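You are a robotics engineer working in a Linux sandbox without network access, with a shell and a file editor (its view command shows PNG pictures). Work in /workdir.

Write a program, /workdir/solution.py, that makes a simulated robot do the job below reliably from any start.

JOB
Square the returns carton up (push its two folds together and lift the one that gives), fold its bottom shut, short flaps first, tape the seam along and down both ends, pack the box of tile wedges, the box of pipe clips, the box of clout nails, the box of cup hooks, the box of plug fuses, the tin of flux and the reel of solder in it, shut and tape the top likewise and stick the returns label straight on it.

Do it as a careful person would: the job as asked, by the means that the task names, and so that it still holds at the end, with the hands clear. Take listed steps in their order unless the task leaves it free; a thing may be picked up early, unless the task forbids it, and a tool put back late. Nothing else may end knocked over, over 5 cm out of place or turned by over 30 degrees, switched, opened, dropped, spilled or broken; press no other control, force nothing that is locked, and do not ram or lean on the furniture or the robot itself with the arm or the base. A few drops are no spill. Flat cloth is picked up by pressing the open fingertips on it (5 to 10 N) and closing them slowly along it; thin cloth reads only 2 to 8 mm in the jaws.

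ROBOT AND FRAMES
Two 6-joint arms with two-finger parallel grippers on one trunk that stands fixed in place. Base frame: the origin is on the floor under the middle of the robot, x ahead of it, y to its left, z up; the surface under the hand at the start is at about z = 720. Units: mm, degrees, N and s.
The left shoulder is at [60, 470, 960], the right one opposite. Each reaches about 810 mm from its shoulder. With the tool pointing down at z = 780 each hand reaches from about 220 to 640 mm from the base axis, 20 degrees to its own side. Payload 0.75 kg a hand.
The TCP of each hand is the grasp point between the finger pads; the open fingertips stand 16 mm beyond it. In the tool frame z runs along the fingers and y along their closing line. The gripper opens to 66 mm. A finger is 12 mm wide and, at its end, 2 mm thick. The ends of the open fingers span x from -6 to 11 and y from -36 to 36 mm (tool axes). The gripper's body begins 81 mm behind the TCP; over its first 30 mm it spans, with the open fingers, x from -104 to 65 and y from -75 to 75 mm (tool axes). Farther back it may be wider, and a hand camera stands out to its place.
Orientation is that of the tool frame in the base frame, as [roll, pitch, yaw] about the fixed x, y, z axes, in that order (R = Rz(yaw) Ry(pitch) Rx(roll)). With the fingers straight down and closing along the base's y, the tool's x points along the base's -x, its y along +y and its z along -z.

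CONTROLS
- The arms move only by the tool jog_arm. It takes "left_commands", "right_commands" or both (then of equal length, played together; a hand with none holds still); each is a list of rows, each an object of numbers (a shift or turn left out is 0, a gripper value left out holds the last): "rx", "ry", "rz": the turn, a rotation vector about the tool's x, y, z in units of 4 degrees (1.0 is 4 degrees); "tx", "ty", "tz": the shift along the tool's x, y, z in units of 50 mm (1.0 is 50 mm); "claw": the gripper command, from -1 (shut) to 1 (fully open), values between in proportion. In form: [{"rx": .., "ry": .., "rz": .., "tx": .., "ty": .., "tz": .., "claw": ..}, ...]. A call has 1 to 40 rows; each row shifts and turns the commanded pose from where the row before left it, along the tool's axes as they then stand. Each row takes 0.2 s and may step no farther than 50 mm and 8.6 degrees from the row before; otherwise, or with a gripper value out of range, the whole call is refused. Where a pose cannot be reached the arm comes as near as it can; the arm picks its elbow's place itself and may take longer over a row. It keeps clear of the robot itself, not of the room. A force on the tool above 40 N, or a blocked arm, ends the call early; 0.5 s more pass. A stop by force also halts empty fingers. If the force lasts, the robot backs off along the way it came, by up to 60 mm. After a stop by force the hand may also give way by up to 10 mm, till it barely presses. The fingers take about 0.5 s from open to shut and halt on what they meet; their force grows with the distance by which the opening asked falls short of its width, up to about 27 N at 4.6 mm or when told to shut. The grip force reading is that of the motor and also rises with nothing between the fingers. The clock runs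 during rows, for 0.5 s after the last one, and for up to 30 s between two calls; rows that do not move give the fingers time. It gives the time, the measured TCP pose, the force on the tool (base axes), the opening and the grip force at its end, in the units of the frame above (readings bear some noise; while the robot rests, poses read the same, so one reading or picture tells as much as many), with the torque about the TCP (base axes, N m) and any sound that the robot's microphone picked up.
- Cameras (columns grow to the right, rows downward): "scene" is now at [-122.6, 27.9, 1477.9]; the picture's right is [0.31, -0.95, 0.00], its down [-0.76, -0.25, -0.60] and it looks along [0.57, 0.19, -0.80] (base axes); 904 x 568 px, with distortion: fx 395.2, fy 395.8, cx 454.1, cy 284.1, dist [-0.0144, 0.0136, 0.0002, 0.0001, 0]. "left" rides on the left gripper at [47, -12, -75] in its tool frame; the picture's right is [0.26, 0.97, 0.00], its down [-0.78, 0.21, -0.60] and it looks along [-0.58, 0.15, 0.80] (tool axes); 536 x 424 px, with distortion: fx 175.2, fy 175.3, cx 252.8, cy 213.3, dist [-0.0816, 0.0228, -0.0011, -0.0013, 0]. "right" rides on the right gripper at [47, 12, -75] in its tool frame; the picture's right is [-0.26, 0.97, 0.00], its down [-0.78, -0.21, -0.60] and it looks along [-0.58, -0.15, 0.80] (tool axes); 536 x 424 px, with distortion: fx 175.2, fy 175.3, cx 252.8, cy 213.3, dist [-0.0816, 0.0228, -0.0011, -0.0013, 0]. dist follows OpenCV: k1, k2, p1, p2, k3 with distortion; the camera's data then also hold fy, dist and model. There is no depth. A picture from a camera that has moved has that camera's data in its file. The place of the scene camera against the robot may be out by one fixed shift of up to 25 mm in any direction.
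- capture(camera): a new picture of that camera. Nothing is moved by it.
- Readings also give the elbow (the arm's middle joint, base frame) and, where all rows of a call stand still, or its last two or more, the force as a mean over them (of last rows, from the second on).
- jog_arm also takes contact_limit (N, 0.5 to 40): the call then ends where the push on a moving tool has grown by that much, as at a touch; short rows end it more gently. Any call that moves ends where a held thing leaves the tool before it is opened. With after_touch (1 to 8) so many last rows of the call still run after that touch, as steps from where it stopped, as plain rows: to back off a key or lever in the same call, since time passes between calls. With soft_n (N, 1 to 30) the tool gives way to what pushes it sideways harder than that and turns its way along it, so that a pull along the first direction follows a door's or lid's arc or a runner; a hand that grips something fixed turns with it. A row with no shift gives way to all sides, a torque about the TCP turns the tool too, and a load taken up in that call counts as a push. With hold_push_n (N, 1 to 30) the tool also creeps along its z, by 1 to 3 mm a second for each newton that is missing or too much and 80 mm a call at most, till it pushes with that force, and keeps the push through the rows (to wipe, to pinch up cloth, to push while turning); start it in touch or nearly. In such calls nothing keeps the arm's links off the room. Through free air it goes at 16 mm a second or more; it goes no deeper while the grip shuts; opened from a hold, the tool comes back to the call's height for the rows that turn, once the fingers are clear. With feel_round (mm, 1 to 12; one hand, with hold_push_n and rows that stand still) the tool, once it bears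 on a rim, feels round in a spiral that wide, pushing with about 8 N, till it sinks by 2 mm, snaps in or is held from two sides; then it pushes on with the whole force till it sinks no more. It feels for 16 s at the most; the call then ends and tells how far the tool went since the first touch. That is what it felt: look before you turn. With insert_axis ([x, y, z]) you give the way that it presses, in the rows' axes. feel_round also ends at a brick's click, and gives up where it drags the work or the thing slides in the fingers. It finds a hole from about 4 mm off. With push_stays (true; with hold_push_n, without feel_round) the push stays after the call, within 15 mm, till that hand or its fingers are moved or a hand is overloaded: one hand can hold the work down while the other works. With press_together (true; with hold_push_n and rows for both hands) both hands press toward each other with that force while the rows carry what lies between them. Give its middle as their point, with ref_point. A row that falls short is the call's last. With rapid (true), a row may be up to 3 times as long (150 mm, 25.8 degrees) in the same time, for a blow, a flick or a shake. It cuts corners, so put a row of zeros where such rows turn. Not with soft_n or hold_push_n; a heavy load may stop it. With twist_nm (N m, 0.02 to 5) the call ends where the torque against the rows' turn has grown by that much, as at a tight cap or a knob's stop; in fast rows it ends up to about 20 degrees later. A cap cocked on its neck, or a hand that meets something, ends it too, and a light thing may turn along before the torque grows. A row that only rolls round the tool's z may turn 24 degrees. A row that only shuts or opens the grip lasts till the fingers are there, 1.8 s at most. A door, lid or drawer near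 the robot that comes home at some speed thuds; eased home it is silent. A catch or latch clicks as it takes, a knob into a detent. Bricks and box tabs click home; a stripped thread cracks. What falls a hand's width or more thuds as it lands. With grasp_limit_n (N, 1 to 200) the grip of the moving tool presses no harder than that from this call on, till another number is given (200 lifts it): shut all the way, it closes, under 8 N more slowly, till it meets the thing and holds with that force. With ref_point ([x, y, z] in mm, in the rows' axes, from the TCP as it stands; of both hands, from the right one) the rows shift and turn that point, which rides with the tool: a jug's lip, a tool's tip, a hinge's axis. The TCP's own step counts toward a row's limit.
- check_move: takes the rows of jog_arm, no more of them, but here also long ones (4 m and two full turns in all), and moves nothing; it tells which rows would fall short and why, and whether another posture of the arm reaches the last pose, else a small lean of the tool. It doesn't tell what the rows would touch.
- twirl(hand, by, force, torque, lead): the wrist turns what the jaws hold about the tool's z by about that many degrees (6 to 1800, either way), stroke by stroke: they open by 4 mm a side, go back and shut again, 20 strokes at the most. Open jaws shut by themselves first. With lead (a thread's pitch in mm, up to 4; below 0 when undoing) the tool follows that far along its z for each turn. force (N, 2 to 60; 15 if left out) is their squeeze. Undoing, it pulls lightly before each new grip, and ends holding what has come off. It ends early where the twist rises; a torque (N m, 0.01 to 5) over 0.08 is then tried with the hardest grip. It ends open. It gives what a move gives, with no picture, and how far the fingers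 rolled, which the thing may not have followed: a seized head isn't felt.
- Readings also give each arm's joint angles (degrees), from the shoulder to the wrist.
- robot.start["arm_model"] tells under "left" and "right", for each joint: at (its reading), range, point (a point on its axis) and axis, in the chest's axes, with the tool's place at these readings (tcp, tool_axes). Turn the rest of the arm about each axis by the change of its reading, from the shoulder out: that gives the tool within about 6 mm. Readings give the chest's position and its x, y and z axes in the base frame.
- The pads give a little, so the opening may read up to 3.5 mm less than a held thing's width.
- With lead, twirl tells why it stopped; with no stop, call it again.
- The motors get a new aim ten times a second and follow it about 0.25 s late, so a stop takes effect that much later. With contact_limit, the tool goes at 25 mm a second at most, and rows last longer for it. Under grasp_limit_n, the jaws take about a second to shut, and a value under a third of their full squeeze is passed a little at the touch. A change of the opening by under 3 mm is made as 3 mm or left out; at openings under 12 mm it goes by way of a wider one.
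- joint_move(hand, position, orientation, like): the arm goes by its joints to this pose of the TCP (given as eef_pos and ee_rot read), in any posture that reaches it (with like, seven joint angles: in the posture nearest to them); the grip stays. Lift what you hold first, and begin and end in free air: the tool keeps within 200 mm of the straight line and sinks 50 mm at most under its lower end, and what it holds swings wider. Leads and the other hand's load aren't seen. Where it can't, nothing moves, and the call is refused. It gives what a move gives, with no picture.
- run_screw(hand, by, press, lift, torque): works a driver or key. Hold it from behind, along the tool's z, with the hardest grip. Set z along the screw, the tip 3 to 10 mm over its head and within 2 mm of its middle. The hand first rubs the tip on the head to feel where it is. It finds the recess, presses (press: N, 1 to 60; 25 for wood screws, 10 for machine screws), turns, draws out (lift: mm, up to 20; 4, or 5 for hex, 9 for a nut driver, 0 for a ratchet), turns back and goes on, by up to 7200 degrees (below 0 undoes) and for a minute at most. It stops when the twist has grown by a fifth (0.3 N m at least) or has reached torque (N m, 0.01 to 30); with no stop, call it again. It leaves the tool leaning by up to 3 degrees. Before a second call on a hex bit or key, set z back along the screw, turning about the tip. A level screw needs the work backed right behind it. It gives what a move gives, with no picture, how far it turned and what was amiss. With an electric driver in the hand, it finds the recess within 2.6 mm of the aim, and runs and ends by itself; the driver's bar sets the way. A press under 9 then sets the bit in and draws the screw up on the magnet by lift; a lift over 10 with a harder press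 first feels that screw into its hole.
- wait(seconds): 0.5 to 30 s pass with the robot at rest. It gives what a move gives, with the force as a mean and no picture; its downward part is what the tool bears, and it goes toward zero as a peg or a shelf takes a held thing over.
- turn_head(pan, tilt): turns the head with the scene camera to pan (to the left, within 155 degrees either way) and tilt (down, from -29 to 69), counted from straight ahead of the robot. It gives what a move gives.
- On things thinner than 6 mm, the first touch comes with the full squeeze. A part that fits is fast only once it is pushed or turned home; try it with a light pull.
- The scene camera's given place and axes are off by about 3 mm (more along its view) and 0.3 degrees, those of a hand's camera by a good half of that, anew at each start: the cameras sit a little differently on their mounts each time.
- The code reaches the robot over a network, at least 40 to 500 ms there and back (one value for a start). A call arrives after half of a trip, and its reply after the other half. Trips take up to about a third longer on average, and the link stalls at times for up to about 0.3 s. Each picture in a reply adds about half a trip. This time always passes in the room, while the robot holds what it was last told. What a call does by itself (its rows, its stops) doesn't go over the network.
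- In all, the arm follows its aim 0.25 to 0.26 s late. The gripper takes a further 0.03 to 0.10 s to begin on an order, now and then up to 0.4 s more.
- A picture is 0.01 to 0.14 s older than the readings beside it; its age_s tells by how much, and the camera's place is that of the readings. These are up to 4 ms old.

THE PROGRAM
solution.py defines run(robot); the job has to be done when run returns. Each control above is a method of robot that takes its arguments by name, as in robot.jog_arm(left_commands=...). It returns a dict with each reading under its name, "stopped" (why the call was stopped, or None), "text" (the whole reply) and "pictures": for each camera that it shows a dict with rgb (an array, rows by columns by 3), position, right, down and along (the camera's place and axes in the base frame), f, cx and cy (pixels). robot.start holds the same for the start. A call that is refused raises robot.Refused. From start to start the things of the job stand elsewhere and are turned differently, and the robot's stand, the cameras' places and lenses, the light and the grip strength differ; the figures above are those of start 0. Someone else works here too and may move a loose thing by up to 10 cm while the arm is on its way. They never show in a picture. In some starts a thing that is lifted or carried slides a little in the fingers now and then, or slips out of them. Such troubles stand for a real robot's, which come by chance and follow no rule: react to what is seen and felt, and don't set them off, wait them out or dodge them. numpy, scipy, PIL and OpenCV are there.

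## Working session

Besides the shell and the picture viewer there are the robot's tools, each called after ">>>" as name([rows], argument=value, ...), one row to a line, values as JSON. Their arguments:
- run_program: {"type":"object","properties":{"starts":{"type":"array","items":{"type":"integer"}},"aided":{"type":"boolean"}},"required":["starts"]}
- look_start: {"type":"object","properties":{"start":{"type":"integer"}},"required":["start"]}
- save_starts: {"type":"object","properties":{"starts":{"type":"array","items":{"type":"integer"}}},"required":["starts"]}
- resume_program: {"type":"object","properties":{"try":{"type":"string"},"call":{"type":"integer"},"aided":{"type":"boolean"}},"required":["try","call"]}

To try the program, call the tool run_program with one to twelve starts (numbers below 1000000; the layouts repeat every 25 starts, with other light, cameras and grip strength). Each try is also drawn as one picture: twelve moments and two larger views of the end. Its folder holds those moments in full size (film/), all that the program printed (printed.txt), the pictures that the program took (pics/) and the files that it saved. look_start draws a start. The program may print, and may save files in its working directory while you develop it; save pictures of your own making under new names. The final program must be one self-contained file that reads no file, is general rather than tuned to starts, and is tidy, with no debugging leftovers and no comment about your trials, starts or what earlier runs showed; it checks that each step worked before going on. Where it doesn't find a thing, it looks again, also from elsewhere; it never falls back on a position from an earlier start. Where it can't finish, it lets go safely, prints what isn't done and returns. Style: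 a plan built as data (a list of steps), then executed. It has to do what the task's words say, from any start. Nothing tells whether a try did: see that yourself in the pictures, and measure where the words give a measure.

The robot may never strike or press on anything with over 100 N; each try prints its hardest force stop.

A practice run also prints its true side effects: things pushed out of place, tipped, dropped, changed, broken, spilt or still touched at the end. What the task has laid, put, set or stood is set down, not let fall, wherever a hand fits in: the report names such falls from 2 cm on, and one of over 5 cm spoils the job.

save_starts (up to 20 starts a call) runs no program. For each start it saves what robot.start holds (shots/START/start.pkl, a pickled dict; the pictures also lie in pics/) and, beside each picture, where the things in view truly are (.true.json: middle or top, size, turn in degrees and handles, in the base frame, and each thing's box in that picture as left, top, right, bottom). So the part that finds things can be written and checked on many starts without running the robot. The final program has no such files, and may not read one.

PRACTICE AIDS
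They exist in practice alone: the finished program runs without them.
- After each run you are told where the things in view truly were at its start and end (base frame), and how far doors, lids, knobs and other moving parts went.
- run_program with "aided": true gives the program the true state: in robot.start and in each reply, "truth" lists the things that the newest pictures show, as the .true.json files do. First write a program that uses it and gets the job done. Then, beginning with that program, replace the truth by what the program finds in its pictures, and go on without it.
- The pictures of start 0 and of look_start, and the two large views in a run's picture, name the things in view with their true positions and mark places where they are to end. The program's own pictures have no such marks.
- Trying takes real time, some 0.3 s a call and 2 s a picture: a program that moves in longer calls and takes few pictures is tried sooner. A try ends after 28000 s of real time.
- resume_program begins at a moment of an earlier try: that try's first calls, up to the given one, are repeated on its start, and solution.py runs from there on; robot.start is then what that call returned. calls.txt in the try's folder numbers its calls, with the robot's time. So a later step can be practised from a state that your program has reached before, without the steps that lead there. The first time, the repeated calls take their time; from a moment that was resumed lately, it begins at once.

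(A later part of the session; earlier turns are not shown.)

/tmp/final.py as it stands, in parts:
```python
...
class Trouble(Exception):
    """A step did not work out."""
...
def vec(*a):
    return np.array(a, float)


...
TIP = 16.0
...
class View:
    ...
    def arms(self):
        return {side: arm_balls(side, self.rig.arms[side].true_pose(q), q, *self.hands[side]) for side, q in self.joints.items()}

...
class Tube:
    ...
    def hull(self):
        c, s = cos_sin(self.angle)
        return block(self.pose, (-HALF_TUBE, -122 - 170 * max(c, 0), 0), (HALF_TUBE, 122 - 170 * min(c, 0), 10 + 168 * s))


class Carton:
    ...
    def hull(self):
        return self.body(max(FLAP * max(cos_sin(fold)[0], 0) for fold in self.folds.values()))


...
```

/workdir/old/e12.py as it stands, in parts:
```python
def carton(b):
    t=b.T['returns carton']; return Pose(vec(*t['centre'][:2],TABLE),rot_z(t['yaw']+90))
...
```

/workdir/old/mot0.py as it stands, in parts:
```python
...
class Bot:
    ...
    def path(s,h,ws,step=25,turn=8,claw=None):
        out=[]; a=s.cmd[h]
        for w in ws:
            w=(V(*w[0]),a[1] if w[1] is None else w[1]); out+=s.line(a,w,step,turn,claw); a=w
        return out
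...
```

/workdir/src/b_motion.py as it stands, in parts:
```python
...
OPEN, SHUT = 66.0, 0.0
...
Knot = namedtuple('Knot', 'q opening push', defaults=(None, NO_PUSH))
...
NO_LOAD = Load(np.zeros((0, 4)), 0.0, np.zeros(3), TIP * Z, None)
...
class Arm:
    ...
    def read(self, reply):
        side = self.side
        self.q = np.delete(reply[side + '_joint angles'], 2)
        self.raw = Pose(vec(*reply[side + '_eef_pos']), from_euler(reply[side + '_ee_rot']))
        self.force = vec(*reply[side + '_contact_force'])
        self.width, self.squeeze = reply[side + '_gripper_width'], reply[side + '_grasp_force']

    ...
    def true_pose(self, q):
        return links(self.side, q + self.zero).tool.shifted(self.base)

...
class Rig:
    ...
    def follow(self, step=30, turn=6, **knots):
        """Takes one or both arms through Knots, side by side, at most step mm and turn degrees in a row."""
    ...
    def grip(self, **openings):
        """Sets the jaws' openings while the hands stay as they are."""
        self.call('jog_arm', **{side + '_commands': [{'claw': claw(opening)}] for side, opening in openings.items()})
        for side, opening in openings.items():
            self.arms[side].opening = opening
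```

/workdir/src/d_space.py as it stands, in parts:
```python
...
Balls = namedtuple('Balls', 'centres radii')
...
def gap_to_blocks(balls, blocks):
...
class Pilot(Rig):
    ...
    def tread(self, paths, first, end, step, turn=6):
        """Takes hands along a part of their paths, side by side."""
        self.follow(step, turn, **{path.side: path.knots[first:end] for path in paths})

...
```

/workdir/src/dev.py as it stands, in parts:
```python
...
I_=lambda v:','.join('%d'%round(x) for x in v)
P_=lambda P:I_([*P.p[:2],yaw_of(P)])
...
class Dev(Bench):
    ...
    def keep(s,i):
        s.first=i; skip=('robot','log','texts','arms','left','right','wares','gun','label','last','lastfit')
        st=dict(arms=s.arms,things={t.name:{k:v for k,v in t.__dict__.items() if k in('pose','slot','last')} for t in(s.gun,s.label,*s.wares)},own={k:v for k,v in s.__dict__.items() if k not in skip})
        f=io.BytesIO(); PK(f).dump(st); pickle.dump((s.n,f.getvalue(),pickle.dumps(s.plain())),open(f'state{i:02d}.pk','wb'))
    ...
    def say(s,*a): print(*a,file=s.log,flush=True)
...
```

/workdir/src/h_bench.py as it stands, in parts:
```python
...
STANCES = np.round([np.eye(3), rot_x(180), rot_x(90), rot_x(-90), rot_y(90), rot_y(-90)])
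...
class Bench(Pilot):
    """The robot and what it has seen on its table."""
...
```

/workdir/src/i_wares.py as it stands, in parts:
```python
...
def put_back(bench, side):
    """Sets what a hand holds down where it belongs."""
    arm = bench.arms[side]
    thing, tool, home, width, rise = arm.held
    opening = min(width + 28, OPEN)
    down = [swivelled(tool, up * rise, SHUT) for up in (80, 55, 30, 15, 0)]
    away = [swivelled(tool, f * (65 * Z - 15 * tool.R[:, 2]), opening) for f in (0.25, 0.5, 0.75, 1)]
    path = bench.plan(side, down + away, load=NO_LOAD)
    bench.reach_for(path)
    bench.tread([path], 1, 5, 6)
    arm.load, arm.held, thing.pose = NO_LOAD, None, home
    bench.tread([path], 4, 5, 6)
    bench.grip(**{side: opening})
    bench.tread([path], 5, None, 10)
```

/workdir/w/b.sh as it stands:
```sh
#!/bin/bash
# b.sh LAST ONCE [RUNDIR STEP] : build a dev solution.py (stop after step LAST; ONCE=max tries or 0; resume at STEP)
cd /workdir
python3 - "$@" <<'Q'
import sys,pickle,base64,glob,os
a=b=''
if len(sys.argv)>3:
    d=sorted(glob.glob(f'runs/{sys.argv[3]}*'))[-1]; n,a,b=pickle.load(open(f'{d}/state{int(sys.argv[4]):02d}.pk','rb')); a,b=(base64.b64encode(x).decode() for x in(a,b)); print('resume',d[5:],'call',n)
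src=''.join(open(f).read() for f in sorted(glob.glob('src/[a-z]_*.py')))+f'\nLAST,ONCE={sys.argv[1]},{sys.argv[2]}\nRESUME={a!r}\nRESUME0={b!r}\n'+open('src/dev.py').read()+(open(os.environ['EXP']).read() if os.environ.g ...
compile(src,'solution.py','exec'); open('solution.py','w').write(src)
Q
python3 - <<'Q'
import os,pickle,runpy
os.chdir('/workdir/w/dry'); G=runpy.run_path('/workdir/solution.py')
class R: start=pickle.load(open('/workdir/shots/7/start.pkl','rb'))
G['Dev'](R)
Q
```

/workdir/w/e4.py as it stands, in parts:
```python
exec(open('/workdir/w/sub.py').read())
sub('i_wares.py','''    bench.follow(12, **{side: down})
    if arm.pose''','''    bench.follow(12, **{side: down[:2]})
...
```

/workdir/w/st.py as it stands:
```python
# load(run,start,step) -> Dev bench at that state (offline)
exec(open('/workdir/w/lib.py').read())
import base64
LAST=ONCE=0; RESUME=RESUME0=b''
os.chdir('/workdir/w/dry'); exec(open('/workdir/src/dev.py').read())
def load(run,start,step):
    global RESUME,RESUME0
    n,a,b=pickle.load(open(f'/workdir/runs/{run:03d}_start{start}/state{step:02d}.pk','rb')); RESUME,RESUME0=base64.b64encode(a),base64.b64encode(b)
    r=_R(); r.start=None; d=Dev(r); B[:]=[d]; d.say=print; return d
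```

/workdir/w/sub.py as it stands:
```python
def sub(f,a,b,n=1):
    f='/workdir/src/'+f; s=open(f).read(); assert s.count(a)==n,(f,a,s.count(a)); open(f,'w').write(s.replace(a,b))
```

View /workdir/runs/123_start304/film.png

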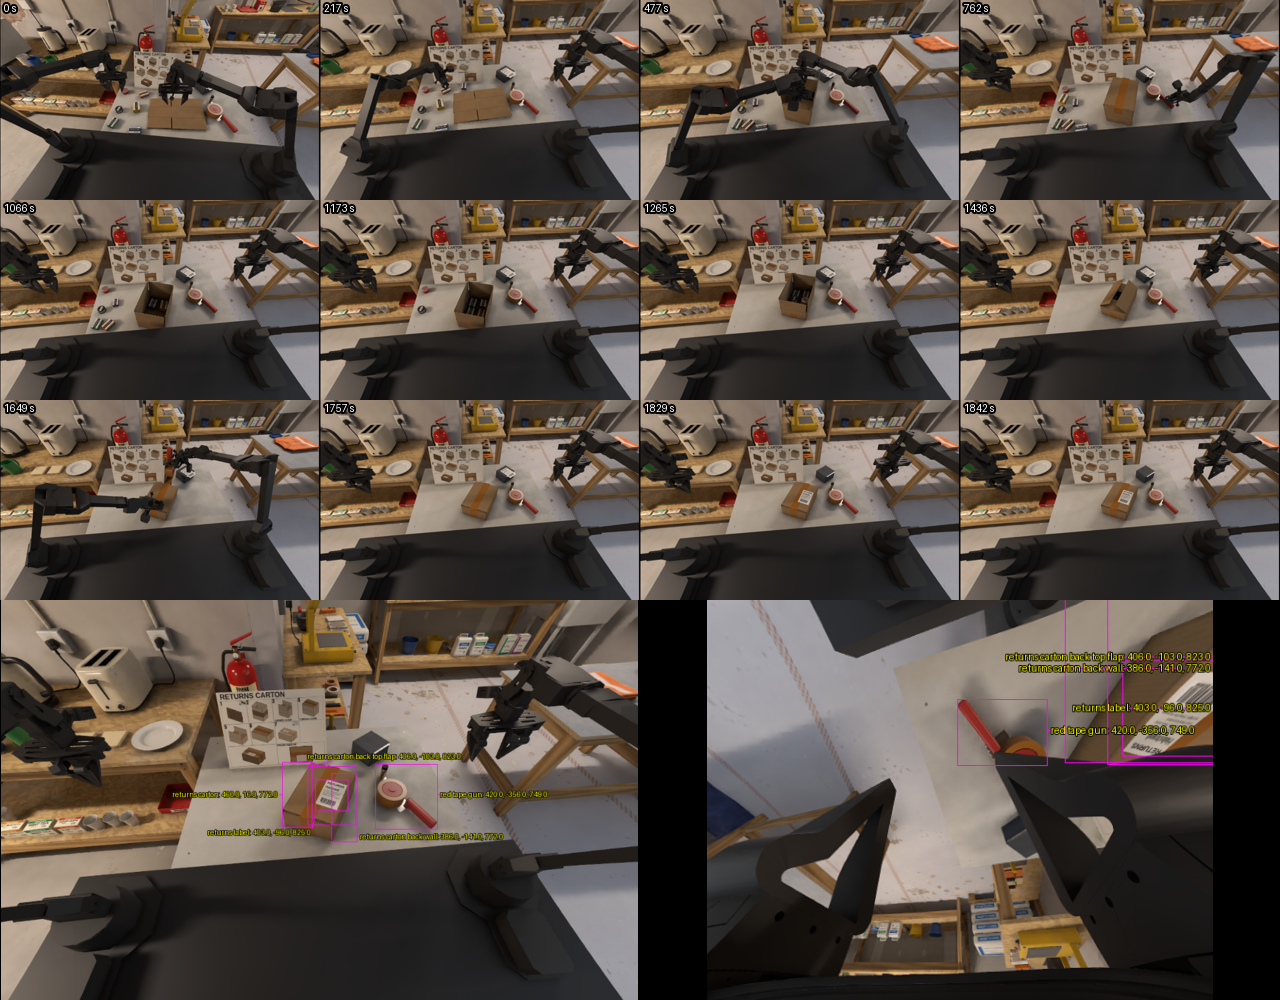

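```bash
cd /workdir; grep -h " put_back R" runs/11[4-9]_*/log.txt runs/120_*/log.txt 2>/dev/null | awk '{print $6,$9,$10}' | paste - - - - | head -50; grep -h -B1 -A6 "TROUBLE.*force" runs/11[0-9]_*/log.txt | grep -v "^ *carton\|^ *\[" | cut -c1-120 | head -40
```

```text
2,0,1 1,-1,-2 w22	0,0,-1 0,-1,2 w22	-1,1,-1 2,-1,-2 w50	-1,0,0 -1,0,2 w22
-2,0,-1 1,-1,5 w22	-4,-1,-3 2,-1,-3 w50	4,-1,3 -2,0,4 w22	3,-1,3 2,1,7 w22
0,-1,0 3,-1,-3 w50	-2,-3,1 0,0,-2 w22	-3,-3,-1 2,0,-2 w22	-3,-3,-1 1,-1,-2 w50
0,1,2 0,0,-2 w22	-1,-1,0 1,0,-2 w22	-2,1,0 3,-1,-4 w50	-2,0,2 1,0,-2 w22
-5,-1,-1 1,-1,-1 w22	-4,1,1 3,1,-4 w50	2,2,2 0,1,-2 w22	2,3,1 0,0,-1 w22
0,2,0 2,1,-3 w50	1,-1,1 1,1,-2 w22	0,0,0 1,1,-3 w22	-1,-2,-1 3,1,-2 w50
2,1,1 1,0,-2 w22	1,1,1 2,0,3 w22	0,2,-1 2,-1,-2 w50	4,1,5 0,0,1 w22
4,1,4 0,-1,3 w22	-4,2,-2 2,-1,-2 w50	1,-1,2 0,0,-1 w22	1,-1,1 2,0,2 w22
-1,-1,1 3,-1,-4 w50	0,0,5 2,-1,-2 w22	-1,0,3 0,0,-3 w22	0,1,2 3,-2,-2 w50
0,0,2 1,0,0 w21	-1,-1,2 1,0,-1 w21	-2,0,0 4,-1,-3 w50	1,-1,0 2,0,-2 w22
0,-1,-2 1,0,0 w22	0,1,-2 2,-2,-3 w50	2,0,2 1,0,-2 w22	2,0,1 2,0,0 w22
-1,0,-1 3,1,-2 w50	4,-2,5 1,0,0 w22	2,-2,3 1,-1,3 w22	0,0,-1 4,0,-4 w50
0,0,0 -1,0,0 w0	1,0,4 0,0,2 w22	1,0,4 1,0,5 w22	-3,0,0 3,-1,-3 w50
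0,1,0 1,0,-3 w22	0,2,0 2,0,2 w22	-1,-1,-2 4,-1,-2 w50	2,-2,-1 0,0,-3 w20
1,-2,-1 2,0,3 w20	-2,-2,-3 3,2,-2 w50	1,-1,1 1,0,-2 w22	0,-1,0 1,0,0 w22
-1,1,-2 3,1,-3 w50	1,0,0 1,0,-2 w22	0,1,0 1,0,1 w22	-3,0,-3 2,1,-2 w50
2,0,2 -4,-2,10 w22	4,0,2 -4,-2,15 w22	2,0,0 3,1,-4 w50	5,-2,5 -8,-4,22 w22
6,-1,5 -8,-4,24 w22	1,0,-1 3,0,-4 w50	3,1,4 -7,-2,19 w22	4,1,4 -4,-2,18 w22
-1,1,-1 2,0,-3 w50	2,-2,0 -2,-1,2 w22	2,-1,-1 0,0,2 w22	1,0,-3 3,2,-3 w50
6,-1,3 -4,-3,14 w22	5,-1,2 -6,-2,23 w22	1,-1,-1 2,0,-4 w54	4,2,3 1,1,-2 w22
1,2,0 2,0,2 w22	1,1,-1 4,0,-2 w50	1,-1,1 0,0,-2 w22	0,0,0 1,0,0 w22
-4,-1,-3 3,0,-2 w50	1,2,3 1,2,-2 w21	0,1,1 1,0,-2 w21	-1,1,0 4,1,-3 w50
0,4,0 1,1,-2 w21	0,4,-1 0,1,3 w21	-2,2,-2 2,2,-2 w50	0,-3,2 2,0,-1 w21
0,-3,1 1,2,0 w21	-1,-2,3 1,0,-4 w50	2,-2,0 -1,0,1 w22	2,-2,0 1,0,4 w22
1,1,0 2,0,-3 w50	2,-2,0 -2,0,4 w22	2,-1,0 -2,-1,10 w22	-1,-1,-2 2,0,-3 w50
2,0,0 1,0,0 w22	1,0,-1 -1,0,4 w22	1,-1,-3 2,1,-4 w50	4,1,0 0,0,0 w22
4,1,0 0,0,5 w22	1,0,-4 1,0,-3 w53	0,0,-1 0,-1,3 w22	0,0,-1 1,-1,4 w22
-3,0,-2 2,-3,-2 w50	-1,0,1 1,0,-1 w22	-1,0,0 1,-1,2 w22	-2,0,0 2,-1,-3 w50
3,-2,3 1,0,-3 w22	1,-2,1 0,0,-1 w22	0,-1,1 4,1,-2 w50	3,-4,3 2,0,-2 w22
1,-2,2 0,1,-1 w22	0,0,1 3,0,-4 w50	0,-2,4 0,-1,-2 w23	-2,-1,1 1,0,-3 w23
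-2,-2,1 2,-1,-3 w50	-1,0,0 1,-1,-3 w22	-3,0,-1 1,0,-2 w22	-3,1,-1 1,-1,-2 w50
3,0,0 2,0,-2 w22	1,0,-1 1,0,-1 w22	1,-1,0 2,0,-3 w50	2,-1,2 2,-1,-2 w22
2,-1,1 1,-1,-1 w22	-1,1,-1 1,0,-2 w50	3,2,2 1,0,-2 w22	2,2,2 0,0,1 w22
1,1,0 3,-1,-2 w53	0,-2,0 1,0,-1 w22	-1,-2,0 0,0,2 w22	-1,-2,-3 3,0,-1 w50
1,-1,1 1,-1,-1 w22	1,-1,1 2,0,1 w22	-1,-1,1 2,-1,-2 w50	-1,-3,1 2,0,-2 w22
-3,-4,0 1,0,-3 w22	-3,-5,0 2,-1,-3 w50	-1,1,1 0,0,0 w21	-1,1,1 -1,0,6 w21
-3,0,-3 3,0,-3 w50	0,2,1 0,1,1 w21	0,2,1 3,2,2 w21	-2,3,-2 4,0,-3 w50
1,2,1 -4,1,4 w22	1,3,1 0,1,7 w22	-1,2,-3 2,-2,-3 w50	
242 travel R 370,-204,827 e 1,-1,-1 r0 F 2,0,0 w66
   TROUBLE stopped in row 5 (right hand): the force on the tool passed its limit at 40 N (the readings are from after th
245 turn_over L 481,117,828 e 0,0,0 r0 F 0,0,0 w66 R 374,-64,829 e 0,0,0 r0 F 0,0,0 w66
!! turn the carton over: stopped in row 5 (right hand): the force on the tool passed its limit at 40 N (the readings are
248 back_out R 373,-200,832 e 4,3,4 r1 F 2,1,-4 w66
249 travel R 314,-478,1052 e -3,-3,1 r2 F 0,1,-3 w66
253 back_out L 459,50,851 e -2,-9,21 r2 F 4,-4,0 w66
254 travel L 309,466,1054 e -4,1,3 r2 F 4,0,1 w66
--
   felt right [ 1.7 -0.4  0.8]
   TROUBLE stopped in row 9 (left hand): the force on the tool passed its limit at 40 N (the readings are from after the
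108 crack L 305,125,735 e 0,0,0 r0 F 0,0,0 w0 R 328,-273,757 e 0,0,0 r0 F 1,0,0 w66
!! square the carton up: stopped in row 9 (left hand): the force on the tool passed its limit at 40 N (the readings are 
109 back_out R 329,-283,811 e -2,1,3 r1 F 0,0,-3 w66
110 travel R 310,-469,1053 e 0,-2,1 r1 F 1,0,-2 w66
112 back_out L 306,129,803 e 0,0,5 r1 F 1,-2,-4 w0
113 travel L 319,468,1057 e 1,3,2 r1 F 0,0,-1 w0
--
   felt right [ 1.7 -0.4  1. ]
   TROUBLE stopped in row 9 (left hand): the force on the tool passed its limit at 43 N (the readings are from after the
126 crack L 308,126,736 e 0,0,0 r0 F -3,4,6 w0 R 329,-270,755 e 0,0,0 r0 F 1,1,0 w66
!! square the carton up: stopped in row 9 (left hand): the force on the tool passed its limit at 43 N (the readings are 
127 back_out R 330,-283,809 e -3,0,0 r0 F 0,0,-2 w66
128 travel R 309,-467,1052 e -2,0,0 r0 F 0,0,-2 w66
130 back_out L 309,128,802 e 1,-1,8 r1 F 1,-3,-3 w0
131 travel L 318,468,1058 e -1,3,3 r0 F 1,0,-2 w0
--
   felt right [ 1.7 -0.4  1.1]
   TROUBLE stopped in row 9 (left hand): the force on the tool passed its limit at 43 N (the readings are from after the
143 crack L 306,130,736 e 0,0,0 r0 F 1,-6,2 w1 R 329,-264,754 e 0,0,0 r0 F 0,0,0 w66
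!! square the carton up: stopped in row 9 (left hand): the force on the tool passed its limit at 43 N (the readings are 
144 back_out R 333,-275,813 e 1,1,4 r1 F 2,1,-3 w66
145 travel R 310,-467,1054 e 0,0,2 r1 F 1,-1,-2 w66
147 back_out L 311,140,799 e 3,3,4 r0 F 2,-1,-2 w2
148 travel L 320,469,1057 e 1,4,2 r0 F 0,0,-1 w2
--
   felt right [ 1.7 -0.4  1.1]
   TROUBLE stopped in row 9 (left hand): the force on the tool passed its limit at 40 N (the readings are from after the
162 crack L 311,135,738 e 0,0,0 r0 F 1,0,0 w0 R 330,-262,755 e 0,0,0 r0 F 0,-1,0 w66
!! square the carton up: stopped in row 9 (left hand): the force on the tool passed its limit at 40 N (the readings are 
```

```bash
cd /workdir; cat > /tmp/e6.py <<'Q'
exec(open('/workdir/w/sub.py').read())
sub('i_wares.py','''    """Sets what a hand holds down where it belongs."""''','''    """Sets what a hand holds down where it belongs. It may have slid in the jaws, so the last bit goes by feel."""''')
sub('i_wares.py',"for up in (80, 55, 30, 15, 0)]\n    away","for up in (80, 55, 30, 15, 10, 5, 0)]\n    away")
sub('i_wares.py','''    bench.tread([path], 1, 5, 6)
    arm.load, arm.held, thing.pose = NO_LOAD, None, home
    bench.tread([path], 4, 5, 6)
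    bench.grip(**{side: opening})
    bench.tread([path], 5, None, 10)''','''    bench.tread([path], 1, 4, 6)
    for knot in path.knots[4:len(down)]:
        if arm.force[2] < 16:
            bench.follow(6, **{side: [knot]})
    arm.load, arm.held, thing.pose = NO_LOAD, None, home
    bench.follow(6, **{side: [Knot(arm.aim)]})
    bench.grip(**{side: opening})
    bench.tread([path], len(down), None, 10)''')
sub('dev.py',"if k in('pose','slot','last')}","if k in('pose','slot','last','upset')}")
Q
python3 /tmp/e6.py; cat > x/inject.py <<'Q'

_play=Dev.play; DONE=set(); RNG=[]
def play(s,rows,tries=3):
    f=sys._getframe(2); side=next(iter(rows)); a=s.arms[side]
    if f.f_code.co_name=='travel' and f.f_back.f_code.co_name=='convey' and isinstance(f.f_back.f_locals['place'],Slot) and a.held:
        w=a.held.thing; n=s.wares.index(w)
        if not RNG: RNG.append(np.random.default_rng(int(abs(s.gun_home.p[0])*1000))); RNG.append(int(RNG[0].integers(5)))
        if n in(RNG[1],5,6) and n not in DONE:
            DONE.add(n); K=rows[side]; P=[a.true_pose(k.q)@(TIP*Z) for k in K]
            out=[i for i,p in enumerate(P) if gap_to_blocks(Balls(vec(*p[:2],750)[None],np.zeros(1)),[s.carton.hull()])>45]
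            i=len(K)-1 if RNG[0].random()<0.15 or not out else out[-1-int(RNG[0].integers(min(4,len(out))))]
            s.say('   INJECT',w.name,I_(P[i]))
            _play(s,{side:K[:max(i-2,0)]+[k._replace(opening=OPEN) for k in K[max(i-2,0):i+1]]}); s.grip(**{side:SHUT})
            raise Trouble('injected slip')
    _play(s,rows,tries)
Dev.play=play
_fu=Bench.find_upset
def find_upset(s,w,view):
    _fu(s,w,view); t=s.T.get(w.name,{}); s.say('   UPSET',w.name,w.pose and P_(w.pose),I_(w.size),'true',t.get('centre'),t.get('yaw'),t.get('tilt'))
Dev.find_upset=find_upset
_sl=Bench.stance_leads
def stance_leads(s,w,views,near):
    L=_sl(s,w,views,near); s.say('   stances',len(views),[f"{[np.array_equal(st,x) for x in STANCES].index(True)} {P_(f.pose)} q{f.quality:.2f} m{f.merit:.2f} w{1000*f.weight:.0f}" for f,st in L[:3]]); return L
Dev.stance_leads=stance_leads
Q
EXP=x/inject.py w/b.sh 20 0; grep -n "def follow" -B2 -A3 src/b_motion.py | head; python3 - <<'Q'
exec(open('/workdir/w/st.py').read())
import time
b=load(116,279,8) if os.path.exists('/workdir/runs/116_start279/state08.pk') else None
print(b and b.carton.top)
Q
ls runs | grep "^1\(1[4-9]\|20\)_" | tr '\n' ' '
```

```text
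204-        self.follow(step, turn, **{side: run[1:] for side, run in knots.items()})
205-
206:    def follow(self, step=30, turn=6, **knots):
207-        """Takes one or both arms through Knots, side by side, at most step mm and turn degrees in a row."""
208-        rows = {side: [] for side in knots}
209-        last = {side: Knot(self.arms[side].aim, None, self.arms[side].push) for side in knots}
None
114_start250 114_start251 114_start252 114_start253 114_start254 114_start255 114_start256 114_start257 114_start258 114_start259 114_start266 114_start269 115_start253 115_start260 115_start261 115_start262 115_start263 115_start264 115_start265 115_start266 115_start267 115_start268 115_start269 115_start294 116_start270 116_start271 116_start272 116_start273 116_start274 116_start275 116_start276 116_start277 116_start278 116_start279 116_start289 116_start292 117_start279 118_start279 119_start279 120_start279 
```

```bash
cd /workdir; ls; wc -l src/*.py solution.py; cat x/inject.py; cat w/b.sh
```

```text
old
pics
runs
shots
solution.py
src
start0
w
x
   208 src/a_geom.py
   264 src/b_motion.py
   198 src/c_sight.py
   279 src/d_space.py
   100 src/dev.py
    58 src/e_carton.py
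    88 src/f_looks.py
   206 src/g_eyes.py
   341 src/h_bench.py
   390 src/i_wares.py
   282 src/j_tube.py
   270 src/k_flaps.py
   237 src/l_tape.py
   110 src/m_label.py
    98 src/z_plan.py
  3157 solution.py
  6286 total

_play=Dev.play; DONE=set(); RNG=[]
def play(s,rows,tries=3):
    f=sys._getframe(2); side=next(iter(rows)); a=s.arms[side]
    if f.f_code.co_name=='travel' and f.f_back.f_code.co_name=='convey' and isinstance(f.f_back.f_locals['place'],Slot) and a.held:
        w=a.held.thing; n=s.wares.index(w)
        if not RNG: RNG.append(np.random.default_rng(int(abs(s.gun_home.p[0])*1000))); RNG.append(int(RNG[0].integers(5)))
        if n in(RNG[1],5,6) and n not in DONE:
            DONE.add(n); K=rows[side]; P=[a.true_pose(k.q)@(TIP*Z) for k in K]
            out=[i for i,p in enumerate(P) if gap_to_blocks(Balls(vec(*p[:2],750)[None],np.zeros(1)),[s.carton.hull()])>45]
            i=len(K)-1 if RNG[0].random()<0.15 or not out else out[-1-int(RNG[0].integers(min(4,len(out))))]
            s.say('   INJECT',w.name,I_(P[i]))
            _play(s,{side:K[:max(i-2,0)]+[k._replace(opening=OPEN) for k in K[max(i-2,0):i+1]]}); s.grip(**{side:SHUT})
            raise Trouble('injected slip')
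    _play(s,rows,tries)
Dev.play=play
_fu=Bench.find_upset
def find_upset(s,w,view):
    _fu(s,w,view); t=s.T.get(w.name,{}); s.say('   UPSET',w.name,w.pose and P_(w.pose),I_(w.size),'true',t.get('centre'),t.get('yaw'),t.get('tilt'))
Dev.find_upset=find_upset
_sl=Bench.stance_leads
def stance_leads(s,w,views,near):
    L=_sl(s,w,views,near); s.say('   stances',len(views),[f"{[np.array_equal(st,x) for x in STANCES].index(True)} {P_(f.pose)} q{f.quality:.2f} m{f.merit:.2f} w{1000*f.weight:.0f}" for f,st in L[:3]]); return L
Dev.stance_leads=stance_leads
#!/bin/bash
# b.sh LAST ONCE [RUNDIR STEP] : build a dev solution.py (stop after step LAST; ONCE=max tries or 0; resume at STEP)
cd /workdir
python3 - "$@" <<'Q'
import sys,pickle,base64,glob,os
a=b=''
if len(sys.argv)>3:
    d=sorted(glob.glob(f'runs/{sys.argv[3]}*'))[-1]; n,a,b=pickle.load(open(f'{d}/state{int(sys.argv[4]):02d}.pk','rb')); a,b=(base64.b64encode(x).decode() for x in(a,b)); print('resume',d[5:],'call',n)
src=''.join(open(f).read() for f in sorted(glob.glob('src/[a-z]_*.py')))+f'\nLAST,ONCE={sys.argv[1]},{sys.argv[2]}\nRESUME={a!r}\nRESUME0={b!r}\n'+open('src/dev.py').read()+(open(os.environ['EXP']).read() if os.environ.get('EXP') else '')
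compile(src,'solution.py','exec'); open('solution.py','w').write(src)
Q
python3 - <<'Q'
import os,pickle,runpy
os.chdir('/workdir/w/dry'); G=runpy.run_path('/workdir/solution.py')
class R: start=pickle.load(open('/workdir/shots/7/start.pkl','rb'))
G['Dev'](R)
Q
```

```bash
cd /workdir; EXP=x/inject.py w/b.sh 15 0; grep -n "put_back" src/*.py
```

```text
src/i_wares.py:374:def put_back(bench, side):
src/l_tape.py:196:    put_back(bench, 'right')
src/l_tape.py:232:        put_back(bench, 'right')
src/z_plan.py:49:                put_back(bench, side)
src/z_plan.py:76:                return put_back(bench, side)
```

```bash
cd /workdir; cat src/i_wares.py
```

```text
# ---------------------------------------------------------------- handling the wares

LEANS = range(-10, 46, 5)
PLUMB = frame(-Z, x=X)
FLOOR = 2 * BOARD
RISE = Z + 0.35 * X  # up from the table, and clear of the robot's slab
Grasp = namedtuple('Grasp', 'cost side take give')
Slot = namedtuple('Slot', 'enter x y z')
Held = namedtuple('Held', 'thing tool home width rise', defaults=(RISE,))


def ground(box, margin):
    """Balls that cover the table under a block and a margin round it."""
    ticks = [np.linspace(-half, half, 2 + int(half / 12)) for half in box.half]
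    points = np.unique(np.round((box.pose @ family(*ticks))[:, :2] / 12), axis=0) * 12
    return Balls(np.column_stack([points, np.full(len(points), TABLE + 18)]), np.full(len(points), margin + 6.0))


def room_of(bench, *paths):
    """The room near the table that the arms take on some paths."""
    centres, radii = joined(*(bench.swept(path.side, path.knots) for path in paths))
    low = centres[:, 2] - radii < TABLE + 50
    return Balls(centres[low], radii[low] + 8)


def lies_in(room, ware, pose=None):
    return len(room.radii) > 0 and gap_to_blocks(room, ware.blocks(pose)) < 0


def tips_on(ware, point, R):
    """Tool poses with the fingertips on a point of a ware's axis.

    On a round ware leaning fingers go on beyond it, to meet its rim at the widest; else it would slip out ahead."""
    beyond = ware.round * (ware.size[2] - 5 - ware.grip)
    return tips_at(point + beyond * (Z - R[..., 2] / R[..., 2:, 2]), R)


def rim_of(ware):
    """The middles of six balls of 10 mm radius that line a ware's footprint."""
    return family((-1, 0, 1), (-1, 1), (0,)) * (ware.size / 2 - 10)


def outstretch(side, point):
    return norm((point - SHOULDER[side])[:2])


def table_stations(side, ware, pose, blocks):
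    """The way down to a ware on the table, for each lean of the hand and each way of turning it.

    For a hand that leans much the way slants too, which spares the shoulder and leads out from under an overhang."""
    ways = family(LEANS, range(0, 360, 15), (0,)) if ware.round else family(LEANS, (0, 180), range(-16, 17, 8))
    R = np.array([pose.R @ rot_z(yaw) @ rot_x(tilt) @ rot_y(lean) @ PLUMB for lean, yaw, tilt in ways])
    grip, cost = pose @ (0, 0, ware.grip) + np.abs(ways[:, 2:]) / 4 * Z, np.abs(ways) @ (0.01, 0, 0.1)
    cost += math.inf if outstretch(side, pose.p) > ware.reach else 0
    rise = Z - np.clip((ways[:, :1] - 20) / 25, 0, 1) * R[:, :, 2] * (X + Y)
    lifted = pose @ (rim_of(ware) + ware.size[2] * Z) + 40 * rise[:, None]
    cost += 4 * (gap_to_blocks(Balls(lifted, np.full(6, 7)), blocks) < 0)
    return [Station(tips_on(ware, grip + up * rise, R), ware.opening, NO_PUSH, blocks, (), cost) for up in (90, 45, 20, 0)]


def slot_stations(ware, carton, slot):
    """The way down into a slot of the carton, along it and a little up again."""
    leans, tilts, yaws = family(LEANS, range(-24, 25, 4), range(-20, 21, 10) if ware.round else (-4, 0, 4)).T
    R = np.array([carton.pose.R @ rot_z(yaw) @ rot_x(tilt) @ rot_y(lean) @ PLUMB for lean, tilt, yaw in zip(leans, tilts, yaws)])
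    tilts = np.radians(np.abs(tilts))
    grip = (ware.grip * np.cos(tilts) + ware.size[1] / 2 * np.sin(tilts))[:, None] * Z
    way = [(slot.enter, z) for z in (205, 150, 100, slot.z + 30, slot.z + 5)] + [(slot.x, slot.z + up) for up in (4, 0, 28)]
    return [Station(tips_on(ware, carton.pose @ (x, slot.y, z) + grip, R), ware.size[1] + 6, NO_PUSH, carton.blocks(), (),
                    tilts + np.abs(yaws) / 100) for x, z in way]


def free_slots(bench, ware):
    """Where a ware may go: two rows of two boxes, pushed to the far end, and on them the small box and the round things.

    That leaves the near end free for bending its flap in."""
    number, before = bench.wares.index(ware), [w for w in bench.wares if w.slot]
    rows = [row for row in (1, -1) if number not in (1, 3, 6) or not bench.wares[number - 1].slot
            or bench.wares[number - 1].slot.y * row < 0]
    if number < 4:
        return [Slot(*((-45, -55), (32, 9))[number // 2], 38 * row, FLOOR) for row in rows]
    below = {row: [w.size[2] for w in before[:4] if w.slot.y * row > 0] or [34, 32] for row in rows}
    if number == 4:
        return [Slot(-40, -55, 32 * row, FLOOR + below[row][0]) for row in rows]
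    return [Slot(0, 0, 32 * row, FLOOR + below[row][-1] + 2) for row in rows]


class Choices:
    """Stations with their cost for one hand, by the hand's lean."""

    def __init__(self, bench, side, stations):
        self.side, self.stations = side, stations
        self.rates = bench.rate(side, stations).reshape(len(LEANS), -1)
        self.best = self.rates.min(1)

    def at(self, lean):
        return picked(self.stations, [lean * self.rates.shape[1] + self.rates[lean].argmin()])

    def to(self, give):
        """The best grasp that serves both these stations and others."""
        lean = (self.best + give.best).argmin()
        return Grasp(self.best[lean] + give.best[lean], self.side, self.at(lean), give.at(lean))


class Packing:
    """The ways of putting a ware into the carton from places on the table."""

    def __init__(self, bench, ware, carton):
        self.bench, self.ware, self.blocks = bench, ware, bench.things(ware) + [carton.body(FLAP)]
        self.gives = [(slot, Choices(bench, side, slot_stations(ware, carton, slot)))
                      for side in SIDES for slot in free_slots(bench, ware)]

    def takes(self, pose):
        return {side: Choices(self.bench, side, table_stations(side, self.ware, pose, self.blocks)) for side in SIDES}

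    def best(self, pose):
        """The best grasp from a pose, and its slot."""
        takes = self.takes(pose)
        return min(((takes[give.side].to(give), slot) for slot, give in self.gives), key=lambda pair: pair[0].cost)


def parking_places(bench, ware, side, room):
    """Poses on the known table that are clear of some room and of other things.

    Those come first that are handy and spoil few of the others."""
    spots = family(*(np.arange(a + 28, b - 27, 18) for a, b in zip(bench.low, bench.high)), (TABLE + 18,))
    out = np.linalg.norm(spots[:, :2] - SHOULDER[side][:2], axis=1)
    spots, out = spots[out < 700], out[out < 700]
    poses, costs, rim = [], [], np.vstack([rim_of(ware) + up * Z for up in (ware.size[2] - 28, 50)])
    for turn in (0,) if ware.round else (0, 30, -30, 60, -60, 90):
        R = np.array([rot_z(heading(spot - SHOULDER[side]) + turn) for spot in spots])
        balls = Balls(spots[:, None] + rim @ R.swapaxes(1, 2), np.full(len(rim), 10.0))
        gap = gap_to_blocks(balls, [*bench.obstacles(ware), block(WORLD, (0, -900, 0), (200, 900, 900))])
        inside = (distance.cdist(balls.centres.reshape(-1, 3), room.centres) < room.radii + 18).any(1)
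        free = (gap > 11) & ~inside.reshape(len(spots), -1).any(1)
        cost = np.abs(out - 420) / 3 + np.interp(gap, (11, 24, 40), (150, 16, 0)) + abs(turn) / 3 - spots[:, 1] * SIGN[side] / 8
        poses += [Pose(spot - 18 * Z, axes) for spot, axes in zip(spots[free], R[free])]
        costs += list(cost[free])
    spots = np.reshape([pose.p for pose in poses], (-1, 3))
    spoilt = (distance.cdist(spots, spots) < 85).sum(1) / max(len(poses), 1)
    return [poses[i] for i in np.argsort(costs + 250 * spoilt)]


def park(bench, ware, packing, room):
    """Moves a ware out of some room, to a place from which it can be packed. Tells whether there was a way."""
    blocks, found = bench.obstacles(ware), []
    for side in SIDES:
        take = Choices(bench, side, table_stations(side, ware, ware.pose, blocks))
        if take.best.min() == math.inf:
            continue
        places = parking_places(bench, ware, side, room)
        for pose in places[:20] + places[20::max(1, len(places) // 40)]:
            grasp = take.to(Choices(bench, side, table_stations(side, ware, pose, blocks)))
            cost = grasp.cost < math.inf and grasp.cost + packing.best(pose)[0].cost
            if cost and cost < math.inf:
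                found.append((cost + 0.05 * len(found), grasp, pose))
            if len(found) >= 6:
                break
        if found:
            _, grasp, pose = min(found, key=lambda row: row[0])
            convey(bench, ware, grasp, pose)
            ware.shifted = True
            bench.review()
            return True
    return False


def awkwardness(side, point):
    """How far a spot of the table lies beyond a hand's easy reach, or too close to the robot's slab."""
    return max(outstretch(side, point) - 540, 0) + 2 * max(270 - point[0], 0)


def drag(bench, ware, room):
    """Draws a ware to where it is easier to grip, with the fingertips pressed on it. Tells whether it could."""
    plans, radius, fixed = [], norm(ware.size[:2]) / 2 - 5, bench.fixtures() + [bench.carton.hull()]
    tightest = min(gap_to_blocks(Balls(ware.pose @ [(0, 0, 18)], vec(radius)), fixed), 0)
    for side, bearing, length in itertools.product(SIDES, range(0, 360, 15), range(30, 151, 20)):
        shift = length * rot_z(bearing)[:, 0]
        end = ware.pose.shifted(shift)
        before, after = (awkwardness(side, pose.p) for pose in (ware.pose, end))
        lane = Balls(ware.pose @ (0, 0, 18) + np.linspace(0.2, 1, 9)[:, None] * shift, np.full(9, radius))
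        on_top = np.all(end.p[:2] > bench.low + 25) and end.p[1] < bench.high[1] - 25
        if after + 25 < before < 250 and on_top and gap_to_blocks(lane, fixed) > tightest:
            blockers = [w for w in bench.loose(ware) if lies_in(lane, w)]
            cost = max(after, 40) + length / 5 + 150 * len(blockers) + 40 * lies_in(room, ware, end)
            plans.append((cost, side, shift, lane, blockers))
    for _, side, shift, lane, blockers in sorted(plans, key=lambda row: row[0])[:12]:
        ways = family(range(-30, 31, 15), range(10, 66, 5), (0, 90, 180, 270))
        R = np.array([rot_z(heading(SHOULDER[side] - ware.pose.p) + yaw) @ rot_y(lean) @ PLUMB @ rot_z(roll)
                      for yaw, lean, roll in ways])
        nearer = np.clip(outstretch(side, ware.pose.p) - 715, 0, 17) * unit((SHOULDER[side] - ware.pose.p) * (X + Y))
        spot, press = ware.pose @ (0, 0, ware.size[2]) + nearer, 2.5 * unit(shift) - 6 * Z
        way = [(50 * Z, NO_PUSH), (15 * Z, NO_PUSH), (3 * Z, -6 * Z), *((3 * Z + f * shift, press) for f in (0.3, 0.65, 1)),
               (15 * Z + shift, NO_PUSH), (50 * Z + shift, NO_PUSH)]
        blocks, cost = bench.obstacles(ware), ways[:, 1] / 60 + ways[:, 2] % 180 / 300
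        try:
            path = bench.plan(side, [Station(tips_at(spot + d, R), SHUT, push, blocks, (), cost) for d, push in way])
        except OutOfReach:
            continue
        if blockers:
            return clear(bench, joined(room, lane), blockers)
        bench.rest(other(side))
        bench.reach_for(path)
        bench.follow(7, **{side: path.knots[1:]})
        ware.pose, ware.near, ware.shifted = None, ware.pose.p + shift / 2, True
        bench.review()
        return True
    return False


def clear(bench, room, wares):
    """Moves some wares to places outside some room. Tells whether it moved any."""
    upright = isinstance(bench.carton, Carton) and bench.carton.top == UPRIGHT
    site = bench.carton if upright else Carton(work_sites(bench)[1], UPRIGHT)
    room = joined(room, bench.reserved)
    for means in (lambda w: park(bench, w, Packing(bench, w, site), room), lambda w: drag(bench, w, room)):
        if any(means(ware) for ware in sorted(wares, key=lambda w: w.reach)):
            return True
    return False


def make_room(bench, room, also=()):
    """Clears some room of wares, and moves some others once too if it can."""
    for _ in range(16):
        wares = [ware for ware in bench.loose() if lies_in(room, ware) or ware in also and not ware.shifted]
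        if not wares:
            return
        if not clear(bench, room, wares):
            break
    if any(lies_in(room, ware) for ware in wares):
        raise Trouble('a ware cannot be moved out of the way')


def with_room(bench, planner):
    """The paths that a planner finds among given blocks. Wares that leave it none are moved first."""
    try:
        return planner(bench.things())
    except OutOfReach:
        make_room(bench, room_of(bench, *planner(bench.fixtures())))
        return planner(bench.things())


def pick_up(bench, ware, grasp):
    """Lifts a ware off the table, keeping an eye on it on the way down.

    If it proves too heavy so far out, it is let go and its reach is cut down."""
    side, arm, before = grasp.side, bench.arms[grasp.side], ware.pose
    bench.rest(other(side))
    bench.reach_for(bench.plan(side, grasp.take))
    ware.pose = bench.confirm(ware, bench.capture(side))
    change = Pose(ware.pose.p - before.p, np.eye(3)) if ware.round else ware.pose @ before.inverse()
    down = bench.plan(side, [s._replace(poses=change @ s.poses, avoid=()) for s in grasp.take], stay=True).knots
    bench.follow(12, **{side: down[:2]})
    bench.confirm(ware, bench.capture(side))
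    bench.follow(12, **{side: down[2:]})
    if arm.pose.p[2] < arm.goal.p[2] + 14:
        bench.grip(**{side: SHUT})
    if abs(arm.width - ware.size[1]) > 9:
        ware.lose()
        ware.upset = True
        raise Trouble(f'the grip has missed the {ware.name}')
    rims = ware.pose @ np.vstack([rim_of(ware) + up * Z for up in (10, ware.size[2] - 10)])
    arm.load = Load(np.column_stack([arm.goal.local(rims), np.full(len(rims), 12)]), 1.5, TIP * Z, TIP * Z, None)
    arm.held, ware.pose = Held(ware, arm.goal, ware.pose, arm.width), None
    bench.follow(12, **{side: slack(down[-2:0:-1])})
    if arm.pose.p[2] < arm.goal.p[2] - 30:
        bench.follow(12, **{side: slack(down[-1:])})
        ware.near, ware.reach, arm.load, arm.held = before.p, outstretch(side, before.p) - 30, NO_LOAD, None
        raise Trouble(f'the {ware.name} is too heavy to lift from there')
    bench.follow(12, **{side: slack(down[:1])})


def over_opening(carton, point):
    return np.all(np.abs(carton.pose.local(point)[:2]) < (HALF_LENGTH - 30, HALF_WIDTH - 30))


def convey(bench, ware, grasp, place):
    """Picks a ware up and sets it down in a Slot or at a pose on the table. If it slips into the carton, it stays there."""
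    side, arm, release = grasp.side, bench.arms[grasp.side], len(grasp.give) - isinstance(place, Slot)
    pick_up(bench, ware, grasp)
    knots = slack(bench.plan(side, grasp.give, load=NO_LOAD).knots)
    try:
        bench.travel(side, knots[0].q, bench.obstacles())
        bench.follow(10, **{side: knots[1:release]})
    finally:
        if isinstance(place, Slot) and arm.width < ware.size[1] - 9 and over_opening(bench.carton, arm.pose @ (TIP * Z)):
            ware.slot, ware.pose = place, arm.held.home
    miss = arm.pose.p - arm.goal.p
    if arm.width < ware.size[1] - 9 or norm(miss) > 16:
        raise Trouble(f'the {ware.name} has not got to its place')
    if isinstance(place, Slot):
        ware.slot, ware.pose = place, arm.held.home
    else:
        ware.pose = on_table(*place.p[:2], yaw_of(arm.goal @ arm.held.tool.inverse() @ arm.held.home))
    arm.load, arm.held = NO_LOAD, None
    bench.grip(**{side: ware.size[1] + 8})
    bench.follow(14, **{side: knots[release:] + knots[2::-1]})


def topple(bench, ware):
    """Lays a box that stands on end down, with a light push near its top toward the freer side."""
    (thick, _, top), blocks, paths = ware.size, bench.obstacles(ware), []
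    ways = family(range(0, 360, 30), (0, 15, 30), (0, 90))
    R = np.array([rot_z(yaw) @ rot_y(lean) @ PLUMB @ rot_z(roll) for yaw, lean, roll in ways])
    for side, pose in itertools.product(SIDES, (ware.pose, ware.pose @ slid(0, 0, 180))):
        bed = Balls(pose @ family((thick / 2 + 25, thick / 2 + 55), (0,), (20,)), np.full(2, 25))
        on_top = np.all((bed.centres[:, :2] > bench.low) & (bed.centres[:, :2] < bench.high))
        way = [(-30, 40, ware.blocks()), (-30, -18, ware.blocks()), (-5, -18, []), (20, -6, []), (48, -4, []), (48, 40, [])]
        with suppress(OutOfReach):
            path = bench.plan(side, [Station(tips_at(pose @ (x - thick / 2, 0, top + z), R), SHUT, NO_PUSH, blocks + more)
                                     for x, z, more in way])
            paths.append((path.cost - min(gap_to_blocks(bed, blocks), 20) / 5 - 5 * on_top, path))
    if not paths:
        raise Trouble(f'the {ware.name} stands on end where no hand can lay it down')
    path = min(paths, key=lambda pair: pair[0])[1]
    bench.rest(other(path.side))
    bench.reach_for(path)
    ware.lose()
    bench.tread([path], 1, None, 8)
    bench.review()
    if ware.size[2] > 55:
        raise Trouble(f'the {ware.name} still stands on end')


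def pack(bench, number):
    ware = bench.wares[number]
    if ware.slot:
        return
    keep_site(bench, 1)
    if ware.size[2] > 55:
        topple(bench, ware)
    for _ in range(5):
        packing = Packing(bench, ware, bench.carton)
        grasp, slot = packing.best(ware.pose)
        if grasp.cost < 6:
            break
        if park(bench, ware, packing, bench.reserved) or grasp.cost == math.inf and free_up(bench, ware):
            continue
        break
    if grasp.cost == math.inf:
        raise Trouble(f'no hand can bring the {ware.name} into the carton')
    convey(bench, ware, grasp, slot)


def free_up(bench, ware):
    """Makes a ware easier to take, by moving its neighbours away or else drawing it nearer. Tells whether it could."""
    fixed = bench.fixtures() + [bench.carton.hull()]
    for side in SIDES:
        try:
            path = bench.plan(side, table_stations(side, ware, ware.pose, fixed), beside=[None])
        except OutOfReach:
            continue
        room = room_of(bench, path)
        if clear(bench, room, [w for w in bench.loose(ware) if lies_in(room, w)]):
            return True
    return drag(bench, ware, bench.reserved)


def check_packed(bench, number):
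    """The ware was felt in the jaws down to its slot. It must also have left its place on the table."""
    ware = bench.wares[number]
    if sure(bench.sight(ware, [bench.review()])):
        ware.slot = None
        raise Trouble(f'the {ware.name} still lies on the table')


def swivelled(tool, shift, opening, blocks=()):
    """A shifted tool pose that may swivel a little, to keep the wrist off its straight posture."""
    yaws = vec(0, 3, -3, 6, -6)
    return Station(stack([Pose(tool.p + shift, rot_z(yaw) @ tool.R) for yaw in yaws]), opening, NO_PUSH, blocks, (), np.abs(yaws) / 5)


def put_back(bench, side):
    """Sets what a hand holds down where it belongs. It may have slid in the jaws, so the last bit goes by feel."""
    arm = bench.arms[side]
    thing, tool, home, width, rise = arm.held
    opening = min(width + 28, OPEN)
    down = [swivelled(tool, up * rise, SHUT) for up in (80, 55, 30, 15, 10, 5, 0)]
    away = [swivelled(tool, f * (65 * Z - 15 * tool.R[:, 2]), opening) for f in (0.25, 0.5, 0.75, 1)]
    path = bench.plan(side, down + away, load=NO_LOAD)
    bench.reach_for(path)
    bench.tread([path], 1, 4, 6)
    for knot in path.knots[4:len(down)]:
        if arm.force[2] < 16:
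            bench.follow(6, **{side: [knot]})
    arm.load, arm.held, thing.pose = NO_LOAD, None, home
    bench.follow(6, **{side: [Knot(arm.aim)]})
    bench.grip(**{side: opening})
    bench.tread([path], len(down), None, 10)
```

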